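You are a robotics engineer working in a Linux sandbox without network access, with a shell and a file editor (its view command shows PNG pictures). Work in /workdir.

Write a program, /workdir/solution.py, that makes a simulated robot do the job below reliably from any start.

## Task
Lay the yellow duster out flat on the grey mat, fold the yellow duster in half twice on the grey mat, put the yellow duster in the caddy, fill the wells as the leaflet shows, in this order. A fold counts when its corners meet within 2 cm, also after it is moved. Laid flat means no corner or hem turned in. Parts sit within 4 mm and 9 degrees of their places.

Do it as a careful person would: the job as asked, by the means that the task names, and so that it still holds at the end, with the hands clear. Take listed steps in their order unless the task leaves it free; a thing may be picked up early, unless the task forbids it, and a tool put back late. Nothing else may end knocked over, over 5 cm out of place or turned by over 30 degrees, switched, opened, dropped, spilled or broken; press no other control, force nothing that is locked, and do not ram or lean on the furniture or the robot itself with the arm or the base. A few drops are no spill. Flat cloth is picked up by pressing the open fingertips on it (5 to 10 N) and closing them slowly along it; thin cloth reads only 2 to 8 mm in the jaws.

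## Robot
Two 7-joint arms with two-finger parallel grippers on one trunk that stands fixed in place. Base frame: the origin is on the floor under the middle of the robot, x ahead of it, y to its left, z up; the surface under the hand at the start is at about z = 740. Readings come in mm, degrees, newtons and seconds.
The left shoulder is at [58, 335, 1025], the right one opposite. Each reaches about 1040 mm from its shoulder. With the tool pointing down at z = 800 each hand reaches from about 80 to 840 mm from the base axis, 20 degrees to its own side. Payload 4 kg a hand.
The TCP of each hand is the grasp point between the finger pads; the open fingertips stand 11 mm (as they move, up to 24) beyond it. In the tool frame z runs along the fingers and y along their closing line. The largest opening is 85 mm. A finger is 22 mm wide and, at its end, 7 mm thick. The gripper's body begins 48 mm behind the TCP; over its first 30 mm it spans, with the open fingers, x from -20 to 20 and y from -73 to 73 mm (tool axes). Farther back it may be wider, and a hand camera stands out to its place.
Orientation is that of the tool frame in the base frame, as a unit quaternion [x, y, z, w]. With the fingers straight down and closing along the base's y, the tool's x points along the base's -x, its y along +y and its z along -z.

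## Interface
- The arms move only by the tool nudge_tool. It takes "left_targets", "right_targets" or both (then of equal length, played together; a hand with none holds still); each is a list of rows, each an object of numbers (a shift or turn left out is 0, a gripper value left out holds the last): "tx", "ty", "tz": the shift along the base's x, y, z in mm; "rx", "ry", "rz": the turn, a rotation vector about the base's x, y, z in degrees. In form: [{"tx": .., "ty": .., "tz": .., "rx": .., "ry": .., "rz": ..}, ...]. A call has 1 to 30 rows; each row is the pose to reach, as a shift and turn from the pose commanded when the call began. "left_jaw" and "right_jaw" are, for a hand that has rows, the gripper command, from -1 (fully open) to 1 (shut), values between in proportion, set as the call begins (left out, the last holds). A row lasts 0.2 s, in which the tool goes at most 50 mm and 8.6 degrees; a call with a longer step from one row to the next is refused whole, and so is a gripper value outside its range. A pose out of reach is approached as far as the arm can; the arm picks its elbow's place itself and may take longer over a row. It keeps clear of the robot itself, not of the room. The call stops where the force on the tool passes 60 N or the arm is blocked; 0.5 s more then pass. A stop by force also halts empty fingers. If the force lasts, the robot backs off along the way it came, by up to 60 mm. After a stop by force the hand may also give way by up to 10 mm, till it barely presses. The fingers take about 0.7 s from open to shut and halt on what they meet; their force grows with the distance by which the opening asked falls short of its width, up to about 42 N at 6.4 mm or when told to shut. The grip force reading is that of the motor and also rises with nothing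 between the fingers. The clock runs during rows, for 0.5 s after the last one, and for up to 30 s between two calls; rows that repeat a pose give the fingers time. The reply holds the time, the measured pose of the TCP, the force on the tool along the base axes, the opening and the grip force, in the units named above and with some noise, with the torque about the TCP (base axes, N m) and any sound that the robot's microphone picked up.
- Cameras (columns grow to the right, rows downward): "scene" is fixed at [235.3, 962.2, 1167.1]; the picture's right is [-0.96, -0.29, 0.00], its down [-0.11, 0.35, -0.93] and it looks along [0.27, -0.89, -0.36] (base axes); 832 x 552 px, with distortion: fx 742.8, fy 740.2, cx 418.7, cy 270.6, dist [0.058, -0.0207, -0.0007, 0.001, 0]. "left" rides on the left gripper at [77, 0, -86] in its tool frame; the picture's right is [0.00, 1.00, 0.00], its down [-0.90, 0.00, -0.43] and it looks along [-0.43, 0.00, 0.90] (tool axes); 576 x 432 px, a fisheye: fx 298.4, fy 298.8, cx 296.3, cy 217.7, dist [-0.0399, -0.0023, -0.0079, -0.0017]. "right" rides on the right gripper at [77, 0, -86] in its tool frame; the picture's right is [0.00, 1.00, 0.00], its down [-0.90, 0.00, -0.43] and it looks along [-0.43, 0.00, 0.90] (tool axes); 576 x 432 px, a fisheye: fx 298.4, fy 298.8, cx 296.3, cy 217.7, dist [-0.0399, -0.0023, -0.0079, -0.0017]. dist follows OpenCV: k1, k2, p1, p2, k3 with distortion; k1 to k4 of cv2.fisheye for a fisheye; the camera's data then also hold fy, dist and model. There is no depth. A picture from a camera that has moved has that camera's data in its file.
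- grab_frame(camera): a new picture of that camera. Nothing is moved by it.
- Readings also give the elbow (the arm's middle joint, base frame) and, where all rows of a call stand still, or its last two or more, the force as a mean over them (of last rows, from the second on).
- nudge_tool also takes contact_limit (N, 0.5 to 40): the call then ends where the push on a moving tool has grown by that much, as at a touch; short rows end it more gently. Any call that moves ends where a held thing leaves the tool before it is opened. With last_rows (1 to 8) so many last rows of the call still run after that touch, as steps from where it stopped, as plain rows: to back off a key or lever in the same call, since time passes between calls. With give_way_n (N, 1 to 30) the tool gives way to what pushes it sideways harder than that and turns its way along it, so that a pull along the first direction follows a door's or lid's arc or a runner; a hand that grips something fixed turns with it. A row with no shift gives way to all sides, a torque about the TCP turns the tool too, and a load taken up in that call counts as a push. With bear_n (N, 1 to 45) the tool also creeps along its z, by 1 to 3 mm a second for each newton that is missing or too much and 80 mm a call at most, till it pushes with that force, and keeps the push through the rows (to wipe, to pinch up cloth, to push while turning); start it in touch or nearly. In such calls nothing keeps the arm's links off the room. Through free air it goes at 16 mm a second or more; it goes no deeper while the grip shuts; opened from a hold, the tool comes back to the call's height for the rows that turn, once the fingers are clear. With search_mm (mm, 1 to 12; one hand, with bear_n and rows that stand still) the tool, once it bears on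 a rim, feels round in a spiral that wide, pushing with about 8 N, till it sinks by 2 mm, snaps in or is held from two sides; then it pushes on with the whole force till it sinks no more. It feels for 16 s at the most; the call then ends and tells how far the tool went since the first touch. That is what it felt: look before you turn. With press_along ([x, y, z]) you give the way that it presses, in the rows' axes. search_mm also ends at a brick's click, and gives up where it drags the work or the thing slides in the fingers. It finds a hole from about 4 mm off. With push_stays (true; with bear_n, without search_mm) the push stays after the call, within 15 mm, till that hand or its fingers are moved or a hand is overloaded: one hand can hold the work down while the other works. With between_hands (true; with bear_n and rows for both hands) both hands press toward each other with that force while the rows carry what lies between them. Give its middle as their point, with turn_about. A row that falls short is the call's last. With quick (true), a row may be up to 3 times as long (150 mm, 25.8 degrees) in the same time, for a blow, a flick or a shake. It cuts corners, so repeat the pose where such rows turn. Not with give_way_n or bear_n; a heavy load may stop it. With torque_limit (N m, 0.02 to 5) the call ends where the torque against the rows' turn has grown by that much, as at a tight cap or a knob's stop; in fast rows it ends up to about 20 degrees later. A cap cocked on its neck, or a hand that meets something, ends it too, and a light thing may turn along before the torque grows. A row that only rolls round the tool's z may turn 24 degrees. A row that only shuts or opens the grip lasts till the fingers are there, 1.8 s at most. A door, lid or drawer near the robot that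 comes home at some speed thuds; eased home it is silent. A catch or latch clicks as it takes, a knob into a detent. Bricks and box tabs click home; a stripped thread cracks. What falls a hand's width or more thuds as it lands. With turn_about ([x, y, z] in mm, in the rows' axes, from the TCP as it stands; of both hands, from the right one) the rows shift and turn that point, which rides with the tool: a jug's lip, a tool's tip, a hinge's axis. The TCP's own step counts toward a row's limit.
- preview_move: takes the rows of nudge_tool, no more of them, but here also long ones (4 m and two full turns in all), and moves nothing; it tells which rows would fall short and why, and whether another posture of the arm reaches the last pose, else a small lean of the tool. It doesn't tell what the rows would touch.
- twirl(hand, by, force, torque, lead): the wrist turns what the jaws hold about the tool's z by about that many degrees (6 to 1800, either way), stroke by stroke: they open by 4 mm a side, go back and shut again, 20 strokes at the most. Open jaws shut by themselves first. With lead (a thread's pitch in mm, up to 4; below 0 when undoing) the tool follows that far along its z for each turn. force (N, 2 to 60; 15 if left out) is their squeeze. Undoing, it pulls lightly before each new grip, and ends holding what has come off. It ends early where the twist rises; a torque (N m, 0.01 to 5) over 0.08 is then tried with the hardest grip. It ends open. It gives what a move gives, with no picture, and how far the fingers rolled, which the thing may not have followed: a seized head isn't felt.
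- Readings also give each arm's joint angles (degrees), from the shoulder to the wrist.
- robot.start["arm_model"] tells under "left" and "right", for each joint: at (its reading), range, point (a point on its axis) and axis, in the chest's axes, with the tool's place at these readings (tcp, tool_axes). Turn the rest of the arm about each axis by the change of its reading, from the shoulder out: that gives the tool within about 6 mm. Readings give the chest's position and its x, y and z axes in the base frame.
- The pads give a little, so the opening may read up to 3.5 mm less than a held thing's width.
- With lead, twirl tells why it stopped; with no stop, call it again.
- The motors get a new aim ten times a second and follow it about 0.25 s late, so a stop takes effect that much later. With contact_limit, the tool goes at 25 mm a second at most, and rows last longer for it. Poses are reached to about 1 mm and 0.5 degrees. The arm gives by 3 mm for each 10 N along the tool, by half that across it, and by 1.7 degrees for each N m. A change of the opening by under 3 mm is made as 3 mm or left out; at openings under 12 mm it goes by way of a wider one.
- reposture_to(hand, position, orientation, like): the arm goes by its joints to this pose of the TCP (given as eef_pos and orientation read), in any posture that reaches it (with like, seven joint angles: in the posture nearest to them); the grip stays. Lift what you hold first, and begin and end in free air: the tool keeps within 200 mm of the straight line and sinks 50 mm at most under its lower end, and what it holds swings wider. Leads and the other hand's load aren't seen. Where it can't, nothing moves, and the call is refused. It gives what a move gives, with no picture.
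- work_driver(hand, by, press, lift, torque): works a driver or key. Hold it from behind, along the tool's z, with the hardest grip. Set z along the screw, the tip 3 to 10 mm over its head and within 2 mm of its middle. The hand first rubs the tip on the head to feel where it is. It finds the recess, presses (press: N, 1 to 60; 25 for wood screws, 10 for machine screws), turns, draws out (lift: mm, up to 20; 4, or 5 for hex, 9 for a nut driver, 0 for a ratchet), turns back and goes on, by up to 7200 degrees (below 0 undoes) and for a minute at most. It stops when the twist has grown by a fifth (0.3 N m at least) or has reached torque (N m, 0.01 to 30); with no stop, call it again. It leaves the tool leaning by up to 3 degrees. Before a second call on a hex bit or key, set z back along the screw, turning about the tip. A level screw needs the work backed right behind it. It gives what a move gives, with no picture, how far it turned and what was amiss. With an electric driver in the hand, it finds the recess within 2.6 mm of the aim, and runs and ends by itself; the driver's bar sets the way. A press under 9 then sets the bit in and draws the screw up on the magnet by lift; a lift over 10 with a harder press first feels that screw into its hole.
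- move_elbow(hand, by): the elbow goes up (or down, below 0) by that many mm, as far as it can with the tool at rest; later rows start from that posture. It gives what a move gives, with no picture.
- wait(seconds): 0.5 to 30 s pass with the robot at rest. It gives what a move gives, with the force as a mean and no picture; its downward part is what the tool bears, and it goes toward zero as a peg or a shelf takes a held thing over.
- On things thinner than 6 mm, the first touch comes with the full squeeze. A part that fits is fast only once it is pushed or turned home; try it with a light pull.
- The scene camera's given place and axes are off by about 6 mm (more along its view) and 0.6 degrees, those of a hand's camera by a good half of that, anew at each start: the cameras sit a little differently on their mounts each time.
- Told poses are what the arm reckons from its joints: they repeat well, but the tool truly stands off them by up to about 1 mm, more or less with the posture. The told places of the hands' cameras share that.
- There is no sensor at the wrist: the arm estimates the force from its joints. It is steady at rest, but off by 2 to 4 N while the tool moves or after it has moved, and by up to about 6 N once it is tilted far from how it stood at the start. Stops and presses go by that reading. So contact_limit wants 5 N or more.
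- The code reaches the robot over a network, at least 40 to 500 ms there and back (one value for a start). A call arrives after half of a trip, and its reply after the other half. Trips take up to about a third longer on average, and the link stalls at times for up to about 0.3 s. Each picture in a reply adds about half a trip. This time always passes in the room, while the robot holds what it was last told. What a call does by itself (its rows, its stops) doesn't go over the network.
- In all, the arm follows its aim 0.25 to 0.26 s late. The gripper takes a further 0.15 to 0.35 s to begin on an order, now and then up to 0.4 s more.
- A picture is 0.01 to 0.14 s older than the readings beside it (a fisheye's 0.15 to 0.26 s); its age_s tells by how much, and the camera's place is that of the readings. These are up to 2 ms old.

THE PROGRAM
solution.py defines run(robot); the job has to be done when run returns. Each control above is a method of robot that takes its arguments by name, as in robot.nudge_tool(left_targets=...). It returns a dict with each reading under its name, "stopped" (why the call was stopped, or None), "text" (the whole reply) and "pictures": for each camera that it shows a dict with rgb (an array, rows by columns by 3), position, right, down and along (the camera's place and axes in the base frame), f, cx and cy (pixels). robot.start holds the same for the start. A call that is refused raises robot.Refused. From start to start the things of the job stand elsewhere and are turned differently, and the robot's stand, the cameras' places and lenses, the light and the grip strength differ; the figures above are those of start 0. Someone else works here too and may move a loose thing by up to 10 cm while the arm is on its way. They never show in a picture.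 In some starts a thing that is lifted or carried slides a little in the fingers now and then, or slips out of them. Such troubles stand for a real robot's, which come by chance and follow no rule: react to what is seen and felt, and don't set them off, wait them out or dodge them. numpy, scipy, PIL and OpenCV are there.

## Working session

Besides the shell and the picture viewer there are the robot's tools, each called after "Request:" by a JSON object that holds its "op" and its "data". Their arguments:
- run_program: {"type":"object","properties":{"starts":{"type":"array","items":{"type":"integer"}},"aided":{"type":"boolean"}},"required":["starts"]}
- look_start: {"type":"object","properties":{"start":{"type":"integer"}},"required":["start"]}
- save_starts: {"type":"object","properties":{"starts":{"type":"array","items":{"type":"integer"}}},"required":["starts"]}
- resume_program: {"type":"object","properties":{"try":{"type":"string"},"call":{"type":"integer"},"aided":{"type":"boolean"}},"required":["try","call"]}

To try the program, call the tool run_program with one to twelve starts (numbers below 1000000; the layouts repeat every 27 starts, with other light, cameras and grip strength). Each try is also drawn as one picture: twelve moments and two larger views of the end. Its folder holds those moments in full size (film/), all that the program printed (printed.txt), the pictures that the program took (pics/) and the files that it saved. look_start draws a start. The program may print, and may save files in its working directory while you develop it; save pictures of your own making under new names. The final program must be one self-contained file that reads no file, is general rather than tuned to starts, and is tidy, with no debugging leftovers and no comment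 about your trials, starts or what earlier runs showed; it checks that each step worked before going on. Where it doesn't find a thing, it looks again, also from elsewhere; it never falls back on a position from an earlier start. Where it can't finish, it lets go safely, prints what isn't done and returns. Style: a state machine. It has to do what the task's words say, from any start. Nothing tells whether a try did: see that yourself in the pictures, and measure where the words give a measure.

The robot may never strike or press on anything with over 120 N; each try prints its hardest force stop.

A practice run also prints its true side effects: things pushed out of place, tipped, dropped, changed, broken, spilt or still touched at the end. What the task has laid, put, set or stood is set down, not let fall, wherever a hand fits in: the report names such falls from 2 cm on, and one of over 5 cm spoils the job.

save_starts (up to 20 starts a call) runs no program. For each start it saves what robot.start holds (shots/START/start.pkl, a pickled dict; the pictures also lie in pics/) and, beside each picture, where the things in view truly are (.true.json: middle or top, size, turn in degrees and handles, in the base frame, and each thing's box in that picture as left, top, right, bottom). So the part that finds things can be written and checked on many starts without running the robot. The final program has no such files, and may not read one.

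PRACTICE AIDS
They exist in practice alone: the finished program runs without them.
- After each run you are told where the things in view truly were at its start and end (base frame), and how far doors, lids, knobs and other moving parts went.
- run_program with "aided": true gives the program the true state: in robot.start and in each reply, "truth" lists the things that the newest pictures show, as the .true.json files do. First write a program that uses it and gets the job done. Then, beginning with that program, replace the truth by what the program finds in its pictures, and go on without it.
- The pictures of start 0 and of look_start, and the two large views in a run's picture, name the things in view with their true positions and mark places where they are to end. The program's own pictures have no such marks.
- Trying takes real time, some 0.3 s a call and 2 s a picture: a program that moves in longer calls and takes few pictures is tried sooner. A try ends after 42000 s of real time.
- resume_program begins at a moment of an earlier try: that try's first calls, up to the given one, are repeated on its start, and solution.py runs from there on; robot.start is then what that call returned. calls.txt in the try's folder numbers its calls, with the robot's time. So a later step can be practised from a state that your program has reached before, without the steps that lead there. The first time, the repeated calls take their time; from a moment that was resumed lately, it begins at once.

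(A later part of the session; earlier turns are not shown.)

```bash
cd /workdir; wc -l src/*.py; cat src/h_cloth.py
```

```text
   99 src/a_geometry.py
  342 src/b_robot.py
  127 src/c_mat.py
  102 src/d_duster.py
   92 src/e_fit.py
   46 src/e_things.py
   74 src/f_caddy.py
   91 src/g_bottles.py
  535 src/h_cloth.py
  152 src/i_plan.py
  200 src/j_fill.py
   82 src/y_job.py
 1942 total
# ---------------------------------------------------------------- handling the duster

PINCH = 46.0
GATHER = 38.0
SWEEP, TAB, STAGGER, SWEEP_LEANS = 50.0, 46.0, 6.0, (2.5, 5.0)
GRIPS = {LEFT: np.array([23.0, -23, 0]), RIGHT: np.array([-20.0, -30, 0])}
PLEATS = {LEFT: -45, RIGHT: 0}
LEANS = {LEFT: (10, 50), RIGHT: (10, 44)}
CORNER_WAYS = np.array([toward(angle) for angle in (-45, 45, 135, 225)])
SIDE_CORNERS = {"right": {LEFT: 3, RIGHT: 0}, "left": {LEFT: 2, RIGHT: 1}, "near": {LEFT: 2, RIGHT: 3}, "far": {LEFT: 1, RIGHT: 0}}
SIGN = {LEFT: 1, RIGHT: -1}


def pressing(force=7):
    return {"bear_n": force, "press_along": [0, 0, -1]}


def parking(mat, hand):
    return mat.at(-80, SIGN[hand] * 290, 240), mat.tool(180 - SIGN[hand] * 50)


def pad_at(point, tool, opening, outward):
    """The pose that has the outer pad's end over the point, the finger's lowest edge at its height."""
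    across = tool[:, 1] * np.sign(tool[:, 1] @ outward)
    lift = max(0.0, -7 * across[2]) + 11 * abs(tool[2, 0])
    return point - tool[:, 2] * tip_length(opening) - across * opening / 2 + UP * lift, tool


def way_off_rim(site, point, wanted):
    """The tug at the point, nearest to the wanted one, that leaves the site all on the mat or all off it."""
    def beyond(points):
        over = np.abs(points[..., :2]) - MAT_HALF
        return np.where(over.max(-1) > 0, norm(np.maximum(over, 0)), over.max(-1))

    for size, angle in itertools.product(range(0, 61, 6), range(0, 360, 30)):
        by, margin = wanted + size * toward(angle), 5 if size else 0
        track = beyond(point + np.linspace(0, 1, 20)[:, None] * by)
        climbs = ((track[1:] < 14) & (track[1:] < track[:-1] - 0.01) & (track[:-1] > 0)).any()
        if not climbs and (beyond(site + by).min() > 9 + margin or beyond(site + by).max() < -5 - margin):
            return by
    return wanted


class ClothHands(Rig):
    """The grips for cloth."""

    def press(self, hands, force=7):
        for _ in range(4):
            self.hold(hands, rows=3, **pressing(force))
            if all(self.force(hand)[2] > force - 2.5 for hand in hands):
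                return
        raise Setback("the fingertips found nothing to press on")

    def check_grip(self, hands, least=0.6):
        for hand in hands:
            if self.opening(hand) < least:
                raise Setback(f"the {hand} hand does not hold the duster")

    def touch(self, places, opening, force=7):
        """Bring the fingertips down on the places, which are points with tools, and press."""
        self.go({hand: [tips_on(point + UP * z, tool, opening) for z in (30, 2)] for hand, (point, tool) in places.items()})
        self.press(places, force)

    def ease(self, hands):
        """Rise until the fingertips are just clear."""
        heights = {hand: self.pose(hand)[0][2] + 1.2 for hand in hands}
        for _ in range(6):
            low = [hand for hand in hands if self.pose(hand)[0][2] < heights[hand]]
            if low:
                self.nudge({hand: [{"tz": 3.0}] for hand in low})

    def tighten(self, hands):
        """Shut again those fingers that have halted short of their full squeeze."""
        weak = [hand for hand in hands if self.squeeze(hand) < 12]
        for opening in (5, 0) if weak else ():
            self.hold(weak, dict.fromkeys(weak, opening))

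    def pinch(self, places, opening, steps=0, force=7):
        """Press the open fingertips on the cloth and close them slowly along it."""
        self.touch(places, opening, force)
        for gap in np.linspace(opening, 13, steps + 1)[1:]:
            self.hold(places, dict.fromkeys(places, gap), **pressing(force))
        self.hold(places, dict.fromkeys(places, 0), rows=2, **pressing(force))
        self.ease(places)
        self.tighten(places)

    def sweep_edge(self, hand, edge, tool, outward):
        """Pinch all layers at an edge: one fingertip pins them, while the other sweeps the edge up to it.

        The top layer is first slid back a little. The hand leans outward more and more, which keeps the sweeping fingertip down.
        """
        gaps, axis = [*np.linspace(SWEEP, 13, 6), 0], np.cross(outward, UP)
        lean = (SWEEP_LEANS[1] - SWEEP_LEANS[0]) / (len(gaps) - 1)
        pose = pad_at(edge + outward * (SWEEP - TAB + STAGGER), turn(-SWEEP_LEANS[0] * axis) @ tool, SWEEP, outward)
        self.go({hand: [raised(pose, z) for z in (35, 18, 2)]})
        self.press([hand])
        self.wipe({hand: -outward * STAGGER})
        for last, gap in zip(gaps, gaps[1:]):
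            by = outward * ((max(gap, 2) - last) / 2 + np.radians(lean) * tip_length(gap))
            step = dict(zip(("tx", "ty", "rx", "ry"), [*by[:2], *(-lean * axis[:2])]))
            self.nudge({hand: [{key: k * step[key] for key in step} for k in ((0, 1) if gap else (0, 0.5, 1))]}, {hand: gap}, **pressing())
        self.ease([hand])
        self.tighten([hand])

    def wipe(self, shifts):
        """Slide the fingertips along the cloth, pressing on it."""
        count = int(max(norm(by) for by in shifts.values()) / 8) + 1
        shares = np.minimum(np.arange(1, count + 2) / count, 1)[:30]
        self.nudge({hand: [{"tx": by[0] * k, "ty": by[1] * k} for k in shares] for hand, by in shifts.items()}, **pressing())

    def pat(self, hand, point, tool, by=None):
        """Press the shut fingertips on the point, and slide them if a shift is given."""
        pose = tips_on(point, tool, 0)
        self.fly({hand: raised(pose, 30)}, {hand: 0}, TABLE_Z + 70)
        self.go({hand: raised(pose, 2)}, step=8)
        self.press([hand])
        if by is not None:
            self.wipe({hand: by})
        self.rise([hand], 30)

    def set_tips(self, tugs):
        """Press the shut fingertips on the cloth. Each hand has a point and a shift for which it needs room."""
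        places, other = {}, None
        for hand, (point, by) in sorted(tugs.items(), reverse=True):
            outward = unit(level(point - self.arms[hand].shoulder))
            tools = [attitude(180 - 70 * SIGN[hand], lean * outward) for lean in range(0, 46, 5)]
            tool = self.roomy(hand, tools, lambda tool: [tips_on(point + k * by + UP * 50, tool, 0) for k in (0, 1)], 8, other)
            places[hand], other = (point, tool), tips_on(point + by / 2 + UP * 25, tool, 0)
        self.fly({hand: tips_on(point + UP * 40, tool, 0) for hand, (point, tool) in places.items()}, dict.fromkeys(tugs, 0), TABLE_Z + 90)
        self.touch(places, 0)

    def pin(self, hand, point):
        """Hold the cloth down until the hand is moved again."""
        self.set_tips({hand: (point, np.zeros(3))})
        self.hold([hand], rows=2, push_stays=True, **pressing())

    def tug(self, tugs):
        """Drag the top layer with the shut fingertips. Each hand has a point and a shift."""
        self.set_tips(tugs)
        self.wipe({hand: by for hand, (_, by) in tugs.items()})
        self.rise(tugs, 50)

    def rise(self, hands, height):
        self.nudge({hand: [{"tz": height * k} for k in (0.3, 1.0)] for hand in hands})

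    def carry(self, paths, **options):
        """Move with the cloth in the hands, and check that it is still there."""
        stopped = self.move(paths, **{"swing": 5, **options})
        self.check_grip(paths)
        if stopped:
            raise Setback(f"a move with the duster was stopped: {stopped}")


class DusterSteps:
    """The states that bring the duster from the table into the caddy."""

    def park(self, *hands):
        self.rig.fly({hand: parking(self.mat, hand) for hand in hands})

    def see_mat_top(self, x, y):
        """The duster on the mat, seen by the left hand from more places until its whole outline is known."""
        self.park(RIGHT)
        views = []
        for shift in ((0, 20), (0, -35), (0, 85), (-80, 0), (80, 0)):
            self.rig.fly({LEFT: self.rig.viewpoint(LEFT, self.mat.at(x + shift[0], y + shift[1]), 90, 380)}, {LEFT: 4}, near=40)
            views.append(self.rig.look(LEFT))
            patch = Patch(views, self.mat, (-300, 300), (-300, 300))
            if patch.is_edge.all():
                break
        return patch

    def find_duster(self):
        """Look for the duster beside the mat, from more places until its left corners are seen."""
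        views, aim = [], self.mat.at(160, -310)
        for yaw, distance in ((290, 400), (200, 400), (150, 400), (200, 480)):
            views.append(self.rig.look_at(RIGHT, aim, yaw, distance))
            try:
                patch = Patch(views[::-1], self.mat, (-300, 600), (-620, 300), -3)
            except Setback:
                aim = self.mat.at(0, -150)
                continue
            aim = self.mat.world(patch.centre)
            if all(corner is not None for corner in patch.corners()[1:3]) and patch.is_edge.mean() > 0.85:
                self.duster = patch
                return self.clear_corners
        raise Setback("the duster's corners were not found")

    def left_edge(self):
        """The duster's left corners by the hand that takes them, and that edge's frame."""
        far, near = self.duster.corners()[1:3]
        return {LEFT: near, RIGHT: far}, Frame([0, 0, 0], heading(far - near))

    def corner_pose(self, hand, point, turned, other=None):
        """The pose at a corner, the left edge being turned so far; the hand leans as little as its room allows."""
        way = toward(self.mat.yaw + turned + PLEATS[hand])
        poses = [tips_on(point, attitude(heading(way) + 180, lean * way), 0) for lean in range(*LEANS[hand], 2)]
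        return self.rig.roomy(hand, poses, lambda pose: [pose], 8, other)

    def corner_paths(self, steps):
        """Both hands' poses for steps that give each hand's point and how far the left edge is turned."""
        right = [self.corner_pose(RIGHT, points[RIGHT], turned) for points, turned in steps]
        left = [self.corner_pose(LEFT, points[LEFT], turned, other) for (points, turned), other in zip(steps, right)]
        return {LEFT: left, RIGHT: right}

    def clear_corners(self):
        """Tug a corner aside if it is too far away, or if its pinch would lie across the mat's rim."""
        corners, edge = self.left_edge()

        def in_reach(pull):
            return all(self.rig.arms[hand].slack(self.corner_pose(hand, self.mat.world(
                corner + edge.world(GRIPS[hand]) - edge.ex * pull), edge.yaw)) > 4 for hand, corner in corners.items())

        pull = 0 if in_reach(0) else next((pull + 25 for pull in range(10, 200, 10) if in_reach(pull)), 0)
        for hand, corner in corners.items():
            site = corner + edge.world([GRIPS[hand] + toward(PLEATS[hand] + 90) * across * (GATHER / 2 + 7) - [drawn, 0, 0]
                                        for across in (-1, 0, 1) for drawn in (0, 14 * (hand == RIGHT))])
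            point = corner + edge.at(SIGN[hand] * 14, -14)
            by = way_off_rim(site, point, -edge.ex * pull * (hand == LEFT))
            if norm(by) > 0:
                self.rig.tug({RIGHT: (self.mat.world(point + UP * 3), by @ self.mat.axes)})
                return self.find_duster
        return self.lay_flat

    def pinch_corner(self, hand, corner, edge, tool):
        """Look at the corner again from close by, then pinch it; harder, if it is not caught."""
        rig, mat = self.rig, self.mat
        behind = mat.world(corner + edge.world(GRIPS[hand])) - tool @ [20, 0, 65]
        for force in (7, 10, 10):
            rig.fly({hand: tips_on(behind + UP * 15, tool, GATHER)}, {hand: GATHER}, TABLE_Z + 90)
            near = [(value - 70, value + 70) for value in corner[:2]]
            seen = Patch([rig.look(hand)], mat, *near, corner[2]).corner(edge.yaw + 90 + 45 * SIGN[hand])
            if seen is None or norm(seen - corner) > 35:
                raise Setback("the duster's corner is not where it was")
            point = mat.world(seen + edge.world(GRIPS[hand]))
            rig.pinch({hand: (point + UP * 2, tool)}, GATHER, force=force)
            if rig.opening(hand) > 1.0:
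                return point
        raise Setback(f"the {hand} hand did not catch its corner of the duster")

    def lay_flat(self):
        """Pinch the two left corners, let the duster hang out beside the mat and draw it down onto it."""
        rig, mat = self.rig, self.mat
        corners, edge = self.left_edge()
        if norm(corners[LEFT] - corners[RIGHT]) < DUSTER - 60:
            raise Setback("the duster's left edge is not spread out")
        above = self.corner_paths([({hand: mat.world(corners[hand] + edge.world(GRIPS[hand])) + UP * 30 for hand in HANDS}, edge.yaw)])
        self.park(LEFT)
        rig.fly({RIGHT: self.corner_pose(RIGHT, mat.world(corners[RIGHT] + [-30, -60, 100]), edge.yaw)}, height=TABLE_Z + 120)
        grips = {LEFT: self.pinch_corner(LEFT, corners[LEFT], edge, above[LEFT][0][1])}
        grips[RIGHT] = self.pinch_corner(RIGHT, corners[RIGHT] - edge.ex * GATHER / 3, edge, above[RIGHT][0][1])

        outward = {LEFT: toward(mat.yaw + 135), RIGHT: mat.ey}
        ends = {hand: mat.world(GRIPS[hand] + [-SIGN[hand] * DUSTER / 2, DUSTER / 2, 1]) - outward[hand] * GATHER / 2 for hand in HANDS}
        hung = {hand: ends[hand] - mat.ey * 280 + UP * (mat.local(ends[hand])[1] + 160) for hand in HANDS}

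        def short_of(points, *ways):
            return [({hand: points[hand] - mat.ey * back + UP * z for hand in HANDS}, 0) for back, z in ways]

        rig.carry(self.corner_paths([({hand: grips[hand] + (hung[hand] - grips[hand]) * [t, t, t ** 0.7] for hand in HANDS},
                                      edge.yaw * (1 - t)) for t in np.linspace(0, 1, 9)[1:]]), step=25)
        rig.carry(self.corner_paths(short_of(hung, (-20, -30)) + short_of(ends, (50, 60), (-25, 30))), step=20)
        rig.carry(self.corner_paths(short_of(ends, (-46, 8))), step=8)
        rig.hold(HANDS, dict.fromkeys(HANDS, GATHER))
        rig.rise(HANDS, 50)
        self.flat, self.stretches, self.folds, self.lays = False, 0, 0, self.lays + 1
        self.pulls = [("right", [0, -18, 0]), ("left", [0, 0, 0])]
        return self.check_flat

    def check_flat(self):
        """Go on to fold if the duster lies square and flat. If a few pulls do not make it so, lay it anew."""
        self.duster = patch = self.see_mat_top(-10, (30, 0, 15)[min(self.stretches, 2)])
        corners = patch.corners(0)
        if any(corner is None for corner in corners):
            raise Setback("a corner of the duster is hidden")
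        sides = norm(np.roll(corners, -1, 0) - corners)
        self.note(sides.round(), patch.hollows(corners).round(), round(patch.area / DUSTER ** 2, 3))
        least = 0.931 - 0.004 * self.lays - 0.003 * max(self.stretches - 2, 0)
        whole = min(sides) > DUSTER - 10 and max(patch.hollows(corners)) < 15 and patch.area > least * DUSTER ** 2
        if not self.pulls and whole and np.abs(corners).max() < MAT_HALF - 12:
            self.flat = True
            return self.fold_once
        if self.stretches == 0 and sides[3] < DUSTER - 10:
            self.pulls = [("far", [55, 0, 0]), ("near", [0, 0, 0])] + self.pulls
        return self.stretch if self.stretches < 6 else self.lay_flat

    def stretch(self):
        """Draw the two corners of a side to their places, or beyond them to unroll the hem of the opposite side."""
        corners = self.duster.corners(0)
        gaps = level(CORNER_WAYS * (DUSTER / np.sqrt(2) + 1) - corners)
        worst = max(SIDE_CORNERS, key=lambda side: sum(norm(gaps[k]) + gaps[k] @ CORNER_WAYS[k] for k in SIDE_CORNERS[side].values()))
        side, beyond = self.pulls.pop(0) if self.pulls else (worst, 0)
        self.stretches += 1
        self.rig.tug({hand: (self.mat.world(corners[k] - CORNER_WAYS[k] * 18), (gaps[k] + beyond) @ self.mat.axes)
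                      for hand, k in SIDE_CORNERS[side].items()})
        return self.check_flat

    def off_centre(self, hand):
        """How much more of the duster lies beyond the hand's pinch than before it."""
        view, (x, y, _) = self.rig.look(hand), self.mat.local(self.rig.pose(hand)[0])
        band = y - 28 * SIGN[hand] + np.array([-15, 15])
        far, near = (Patch([view], self.mat, (low, low + 150), (y - 90, y + 90)).extent(angle, *band) for low, angle in ((x + 55, 0), (x - 205, 180)))
        return far - near - 2 * x

    def lay_crease(self, sides, tools):
        """Let the halves hang from the crease, draw that taut, and lay them down toward the robot."""
        rig, mat = self.rig, self.mat
        hems = -np.clip(mat.origin[0] - 580, 0, 24)

        def path(*steps):
            poses = {LEFT: [], RIGHT: []}
            for (back, z), hand in itertools.product(steps, (RIGHT, LEFT)):
                choices = [tips_on(mat.at(hems - back, sides[hand], z), turn(-lean * mat.ey) @ tools[hand], 0)
                           for lean in (12, 18, 6, 24, 0, 30, -6, -12)]
                poses[hand].append(rig.roomy(hand, choices, lambda pose: [pose], 4, poses[RIGHT][-1] if hand == LEFT else None))
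            return poses

        hung, pulls = (-85, 178), []
        rig.carry({hand: [raised(rig.pose(hand), 45)] + poses for hand, poses in path(hung).items()}, step=20)
        while len(pulls) < 6 and (len(pulls) < 2 or pulls[-1] < pulls[0] + 1.5) and max(pulls, default=0) < 3.5:
            sides = {hand: sides[hand] + 1.5 * SIGN[hand] for hand in HANDS}
            rig.carry(path(hung))
            pulls.append((rig.force(RIGHT) - rig.force(LEFT)) @ mat.ey / 2)
        rig.carry(path((-65, 136), (-43, 116), (-1, 76), (45, 28), (61, 10), (126, 9)), step=10)
        rig.move(path((134, 12)), dict.fromkeys(HANDS, 22), step=4)
        rig.move(path((162, 16), (166, 80)), step=10)

    def fold_once(self):
        """Fold by the middles of the side edges. The far half comes on top, the hems to the mat's middle."""
        rig, mat, patch = self.rig, self.mat, self.duster
        corners = patch.corners()
        grips = {LEFT: (corners[1] + corners[2]) / 2, RIGHT: (corners[0] + corners[3]) / 2}
        for hand, grip in grips.items():
            grip[1] = SIGN[hand] * (patch.extent(90 * SIGN[hand], grip[0] - 35, grip[0] + 35) - 14)
        tools, askew = {LEFT: mat.tool(90), RIGHT: mat.tool(270)}, turn(UP * (heading(grips[LEFT] - grips[RIGHT]) - 90))
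        places = {hand: (mat.world(grips[hand]), askew @ tools[hand]) for hand in HANDS}
        rig.fly({hand: tips_on(point + UP * 50, tool, PINCH) for hand, (point, tool) in places.items()}, dict.fromkeys(HANDS, PINCH))
        rig.pinch(places, PINCH, 7, 9)
        self.pinches += 1
        misses = [self.off_centre(hand) for hand in HANDS]
        rig.rise(HANDS, 20)
        self.note("crease", np.round(misses, 1), rig.opening(LEFT), rig.opening(RIGHT))
        rig.check_grip(HANDS, 1.0)
        if np.abs(misses).max() > 11 + 5 * self.pinches:
            raise Setback("the crease is not in the duster's middle")
        self.lay_crease({hand: grip[1] for hand, grip in grips.items()}, tools)
        self.folds, self.tugs = 1, 0
        return self.check_strip

    def strip_ends(self):
        """The ends of the hems, by the hand on their side."""
        patch = self.duster
        hem = patch.extent(0, -100, 100)
        ends = patch.outline[patch.outline[:, 0] > hem - 45, 1]
        if abs(patch.span(0, -100, 100) - DUSTER / 2) > 30 or abs(np.ptp(ends) - DUSTER) > 45:
            raise Setback("the duster is not folded in half")
        return {hand: np.array([hem, np.percentile(ends, 50 + 47 * SIGN[hand]), 2.5]) for hand in HANDS}

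    def check_strip(self):
        """Tug the upper half until it lies a little to the right of the lower one, as the next fold wants it."""
        rig, mat = self.rig, self.mat
        self.duster = self.see_mat_top(-75, 0)
        ends, sights = self.strip_ends(), {hand: mat.yaw + 45 * SIGN[hand] for hand in HANDS}
        rig.fly({hand: rig.viewpoint(hand, mat.world(ends[hand]), sights[hand] + 180, 140, -40 * toward(sights[hand])) for hand in HANDS},
                dict.fromkeys(HANDS, 0), near=40)
        y, left_x, clear = layer_offset(rig.look(LEFT), mat, ends[LEFT], SIDES[1], SIDES[0])
        by_length = DUSTER - 6 - (ends[LEFT][1] - ends[RIGHT][1])
        seen = clear > 0.015 and abs(y + 2 - by_length) < 6.5 - y / 10 and y < -2 and -20 < left_x < 55
        y, left_x = ((y + 2 + by_length) / 2, left_x) if seen else (0, 4)
        right_x, _, clear = layer_offset(rig.look(RIGHT), mat, ends[RIGHT], SIDES[0], SIDES[3])
        right_x = right_x if clear > 0.028 and right_x < 12 else 6
        shifts = {LEFT: np.array([-1.15 * left_x, -4.5 - y, 0]), RIGHT: np.array([-2 - right_x, -4.5 - y, 0])}
        self.note("strip", round(left_x), round(y, 1), round(right_x))
        if (np.abs(list(shifts.values())) < np.add([4.5, 2.5, 1], max(self.tugs - 1, 0))).all() or self.tugs > 4:
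            return self.fold_twice
        self.tugs += 1
        rig.tug({hand: (mat.world(ends[hand] + [-65, -35 * SIGN[hand] + min(y, 0) * (hand == LEFT), 0]), (by + 1.3 * unit(by)) @ mat.axes)
                 for hand, by in shifts.items()})
        return self.check_strip

    def has_all_layers(self, edge):
        """Whether the left hand's grip is as thick as the layers, and has left the mat bare where their edge was."""
        view = self.rig.look(LEFT)
        tint, clear = view.sample(grid(self.mat, edge[0] + np.arange(-10, 11), edge[1] - np.arange(6, 23), 1), view.tint, view.clear)
        self.note("grip", self.rig.opening(LEFT), (is_yellow(tint) * clear).mean())
        return 1.6 < self.rig.opening(LEFT) < 9.5 and (is_yellow(tint) * clear).mean() < 0.3

    def fold_twice(self):
        """Pinch the middle of the left end while the right hand pins the layers, and carry it over to the right end.

        Two brushing strokes, a high and a low one, then push over what still stands of the pinch.
        """
        rig, mat, patch = self.rig, self.mat, self.duster
        start, goal = self.strip_ends().values()
        pin = mat.world(goal + [-22, 50, 0])
        self.right_end = patch.extent(270, goal[0] - 45, goal[0] - 12)
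        for end, sign, back in ((start, 1, 86), (goal, -1, 83)):
            end[0] = patch.extent(0, *(end[1] - 25 * sign + np.array([-15, 15]))) - back
            end[1:] = sign * patch.extent(90 * sign, end[0] - 8, end[0] + 8), 0
        rig.fly({LEFT: (mat.world(start) + UP * 140, mat.tool(180))}, {LEFT: SWEEP})
        rig.pin(RIGHT, pin)
        for last in (False, False, True):
            rig.sweep_edge(LEFT, mat.world(start), mat.tool(180), mat.ey)
            if last or self.has_all_layers(start):
                break
            rig.shift({LEFT: mat.ey * SWEEP / 2}, jaws={LEFT: SWEEP}, step=6)
            start, goal = start + [6, 0, 0], goal + [6, 0, 0]
        rig.rise([RIGHT], 30)
        rig.fly({RIGHT: (mat.at(0, -350, 250), mat.tool(230))}, near=40)
        rig.check_grip([LEFT], 1.2)
        start, goal = start - [0, TAB, 0], goal + [0, TAB - 6, 0]

        def at(point, lean):
            return rig.roomy(LEFT, [tips_at(mat.world(point), mat.tool(180, 0, lean - less)) for less in range(0, 36, 2)], lambda pose: [pose])

        def over(angle):
            sin, cos = np.sin(angle), np.cos(angle)
            point = (start + goal + (start - goal) * cos * (1 - 0.06 * sin)) / 2 + UP * max(104 * sin, 30 * (cos < 0))
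            return at(point, 15 * angle / np.pi - 5)

        rig.carry({LEFT: [over(angle) for angle in np.radians(range(15, 181, 15))]}, step=10, swing=2)
        rig.move({LEFT: at(goal + [0, -4, 30], 10)}, {LEFT: 44}, step=4)
        rig.move({LEFT: at(goal + [0, -60, 30], 10)}, step=6)
        self.peek_fold()
        rig.move({LEFT: [at(goal + [0, y, z], 10) for y, z in ((-70, 80), (25, 70), (25, 17))]}, {LEFT: 0}, step=15)
        rig.move({LEFT: at(goal + [0, -55, 17], 10)}, step=6)
        rig.move({LEFT: [at(goal + [0, -70, 80], 10), at(goal + [0, -60, 140], 0)]}, step=15)
        self.folds, self.tugs = 2, 0
        return self.smooth_packet

    def see_packet(self):
        self.duster = patch = self.see_mat_top(-75, -60)
        self.note("packet", np.round(patch.size), round(patch.yaw))
        if not is_quarter(patch) or patch.corner(-45) is None:
            raise Setback("the duster is not folded twice")
        return patch

    def smooth_packet(self):
        """Press down the top corner, which the pinch has curled. Draw the top half taut, or back if it lies beyond the lower one."""
        rig, mat, patch = self.rig, self.mat, self.see_packet()
        corner = level(patch.corner(-45))
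        beyond = patch.extent(270, corner[0] - 45, corner[0] - 12) - self.right_end
        back = np.clip(1.5 * (beyond - 8), -8, 18)
        self.note("beyond", beyond)
        if self.tugs > 2 or self.tugs and back < 6:
            return self.stow
        self.park(LEFT)
        if not self.tugs:
            rig.pat(RIGHT, mat.world(corner + [-14, 14, 7]), mat.tool(225))
        rig.pat(RIGHT, mat.world(corner + [-25, 30, 7]), mat.tool(135), back * mat.ey)
        self.tugs += 1
        return self.smooth_packet if back > 0 else self.stow

    def scoop(self, fold):
        """Slide one finger of the left hand under the fold, and shut the other one on it."""
        rig, mat = self.rig, self.mat

        def reach(way, z, opening):
            return {LEFT: pad_at(fold - mat.ey * way + UP * z, mat.tool(180, 0, -45), opening, mat.ey)}

        rig.fly(reach(-15, 50, 50))
        rig.go(reach(-15, 1, 50), step=12)
        rig.go(reach(4, 1, 50), step=4)
        for opening in (42, 34, 26, 18, 10, 0):
            rig.move(reach(4, 1 + (50 - opening) / 12, opening), {LEFT: opening}, step=2)
        rig.tighten([LEFT])
        self.note("grip", rig.opening(LEFT))
        rig.check_grip([LEFT], 1.2)

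    def bay(self):
        return Frame(self.caddy.at(BAY_X, 0, -CADDY_DEPTH), self.caddy.yaw)

    def stow(self):
        """Take the duster by its fold, and draw it into the caddy's bay."""
        rig, mat = self.rig, self.mat
        x, y, _ = self.see_packet().centre
        self.see_caddy()
        bay = self.bay()

        def path(*steps):
            return {LEFT: [tips_at(bay.at(0, y, z), bay.tool(180, 0, -lean)) for y, z, lean in steps]}

        rig.fly({LEFT: rig.viewpoint(LEFT, mat.at(x, y + 75), 180, 220)}, {LEFT: 50}, near=40)
        fold = mat.at(x, Patch([rig.look(LEFT)], mat, (-300, 300), (-300, 300), 12).extent(90, x - 15, x + 15))
        self.scoop(fold)
        rig.carry({LEFT: tips_at(fold + UP * 45, mat.tool(180, 0, -45))}, step=10)
        rig.carry(path((-120, 48, 45), (-20, 48, 35)), step=12)
        rig.carry(path((46, 35, 20), (68, 14, 10)), step=10)
        rig.move(path((68, 20, 10)), {LEFT: 20}, step=4)
        rig.move(path((76, 45, 10), (84, 120, 0)), step=12)
        self.tugs = 0
        return self.check_stowed

    def check_stowed(self):
        """See that the duster lies folded in the bay, and smooth its top layer back: the longer it looks, the more that has slid."""
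        rig, view, bay = self.rig, self.see_caddy()[-1].view, self.bay()
        patch = Patch([view], bay, (-150, 150), (-200, 150), 8)
        self.note("stowed", np.round(patch.size), patch.centre.round(), np.abs(patch.outline[:, :2]).max(0))
        if not is_quarter(patch) or (np.abs(patch.outline[:, :2]) > np.add(BAY_HALF, 15)).any():
            raise Setback("the duster does not lie folded in the caddy")
        hem = patch.extent(0, -40, 40)
        slid = np.clip(2 * patch.span(90, hem - 35, hem - 8) - DUSTER - 6, 6, 30)
        self.note("slid", round(2 * patch.span(90, hem - 35, hem - 8) - DUSTER + 4))
        if not self.tugs:
            self.tugs = 1
            point = bay.at(hem - 25, slid + 30 - patch.extent(270, hem - 35, hem - 8), 8)
            rig.pat(LEFT, point, bay.tool(135), -slid * bay.ey)
            return self.check_stowed
        self.stowed = True
        return self.find_bottles

    def put_down(self):
        """Lower the hands that hold something until it touches, open them and lift them clear."""
        rig = self.rig
        holding = [hand for hand in HANDS if 0.6 < rig.opening(hand) < 9 and rig.squeeze(hand) > 3 or hand == LEFT and self.holds()]
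        if holding:
            rig.move({hand: tips_on(np.r_[rig.pose(hand)[0][:2], MAT_Z + 10], rig.pose(hand)[1], 0) for hand in holding}, step=5, contact_limit=7)
            rig.hold(holding, dict.fromkeys(holding, PINCH), rows=2)
        rig.move({hand: at_least(rig.pose(hand), TRAVEL_Z) for hand in HANDS}, step=15)

    def recover_duster(self):
        """Let go of the duster, and go on from the way it lies."""
        self.put_down()
        try:
            patch = self.see_mat_top(-10, 0)
        except Setback:
            return self.check_stowed if self.folds == 2 else self.find_duster
        if np.abs(patch.centre[:2]).max() > MAT_HALF - 30:
            return self.check_stowed if self.folds == 2 else self.find_duster
        if self.folds and is_quarter(patch):
            return self.stow
        if self.folds and patch.area < 0.62 * DUSTER ** 2:
            self.tugs = 0
            return self.check_strip
        self.folds, self.stretches, self.pulls = 0, 2, []
        return self.check_flat
```

```bash
cd /workdir; cat src/y_job.py
```

```text
# ---------------------------------------------------------------- the state machine

MOST_STATES, MOST_SETBACKS, MOST_REPEATS = 200, 20, 4


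class Job(DusterSteps, BottleSteps):
    """Each state is a method that returns the next one. One that fails, or sees too little to measure, leads to a recovery."""

    def __init__(self, robot):
        self.rig = ClothHands(robot)
        self.survey_views = [self.rig.view(hand, robot.start["pictures"][hand]) for hand in HANDS]
        self.mat = self.duster = self.right_end = self.caddy = self.leaflet = None
        self.flat = self.stowed = False
        self.lays = self.stretches = self.pinches = self.folds = self.tugs = 0
        self.pulls = []
        self.held = self.grasp = self.goal = self.roll = None
        self.bottles, self.brought, self.filled, self.failed, self.phantoms = {}, set(), [], [], []

    def balance(self, views):
        for camera in self.rig.cameras.values():
            camera.balance([view for view in views if view.camera is camera])

    def survey(self):
        """Find the mat, and calibrate both hands' cameras on it."""
        rig, views = self.rig, self.survey_views
        self.balance(views)
        mat = guess_mat(views)
        if mat is None:
            return self.look_around
        rig.repose(LEFT, rig.viewpoint(LEFT, mat.at(0, 330), 130, 330))
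        rig.repose(RIGHT, rig.viewpoint(RIGHT, mat.origin, 150, 380))
        views = views + [rig.look(RIGHT), rig.look_at(RIGHT, mat.at(0, -30), 310, 350)]
        rig.fly({RIGHT: parking(mat, RIGHT)})
        views += [rig.look_at(LEFT, mat.origin, yaw, distance) for yaw, distance in ((230, 380), (60, 340))]
        self.balance(views)
        self.mat = fit_mat(views, mat, list(rig.cameras.values()))
        self.park(LEFT)
        return self.find_duster

    def look_around(self):
        """Look at the table from other places, each hand on its own side."""
        for hand in HANDS:
            spot = np.array([CHANCE.uniform(400, 650), SIGN[hand] * CHANCE.uniform(150, 300), TABLE_Z])
            self.rig.repose(hand, self.rig.viewpoint(hand, spot, 180 - SIGN[hand] * 70, 450))
            self.survey_views.append(self.rig.look(hand))
        if guess_mat(self.survey_views) is None:
            raise Setback("the mat was not found")
        return self.survey

    def recovery(self):
        return self.recover_bottle if self.stowed else self.recover_duster if self.mat else self.look_around

    def finish(self):
        """Put down whatever is still held, take the hands clear, and tell what is not done."""
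        try:
            if self.mat:
                self.put_down()
                self.park(*HANDS)
        except Setback as setback:
            print(f"finish: {setback}")
        steps = {"lay the duster flat": self.flat, "fold it once": self.folds > 0, "fold it twice": self.folds > 1,
                 "put it in the caddy": self.stowed, **{f"put the {kind.name} in its well": kind in self.filled for kind in KINDS}}
        undone = [step for step, done in steps.items() if not done]
        print("Not done: " + "; ".join(undone) if undone else "All done.")

    def run(self):
        state, setbacks = self.survey, []
        for _ in range(MOST_STATES):
            try:
                state = state()
            except (Setback, ValueError, IndexError) as setback:
                setbacks.append(f"{state.__name__}: {setback}")
                print(setbacks[-1])
                hopeless = len(setbacks) > MOST_SETBACKS or setbacks.count(setbacks[-1]) > MOST_REPEATS
                state = None if hopeless else self.recovery()
            if state is None:
                break
        self.finish()


def run(robot):
    Job(robot).run()
```

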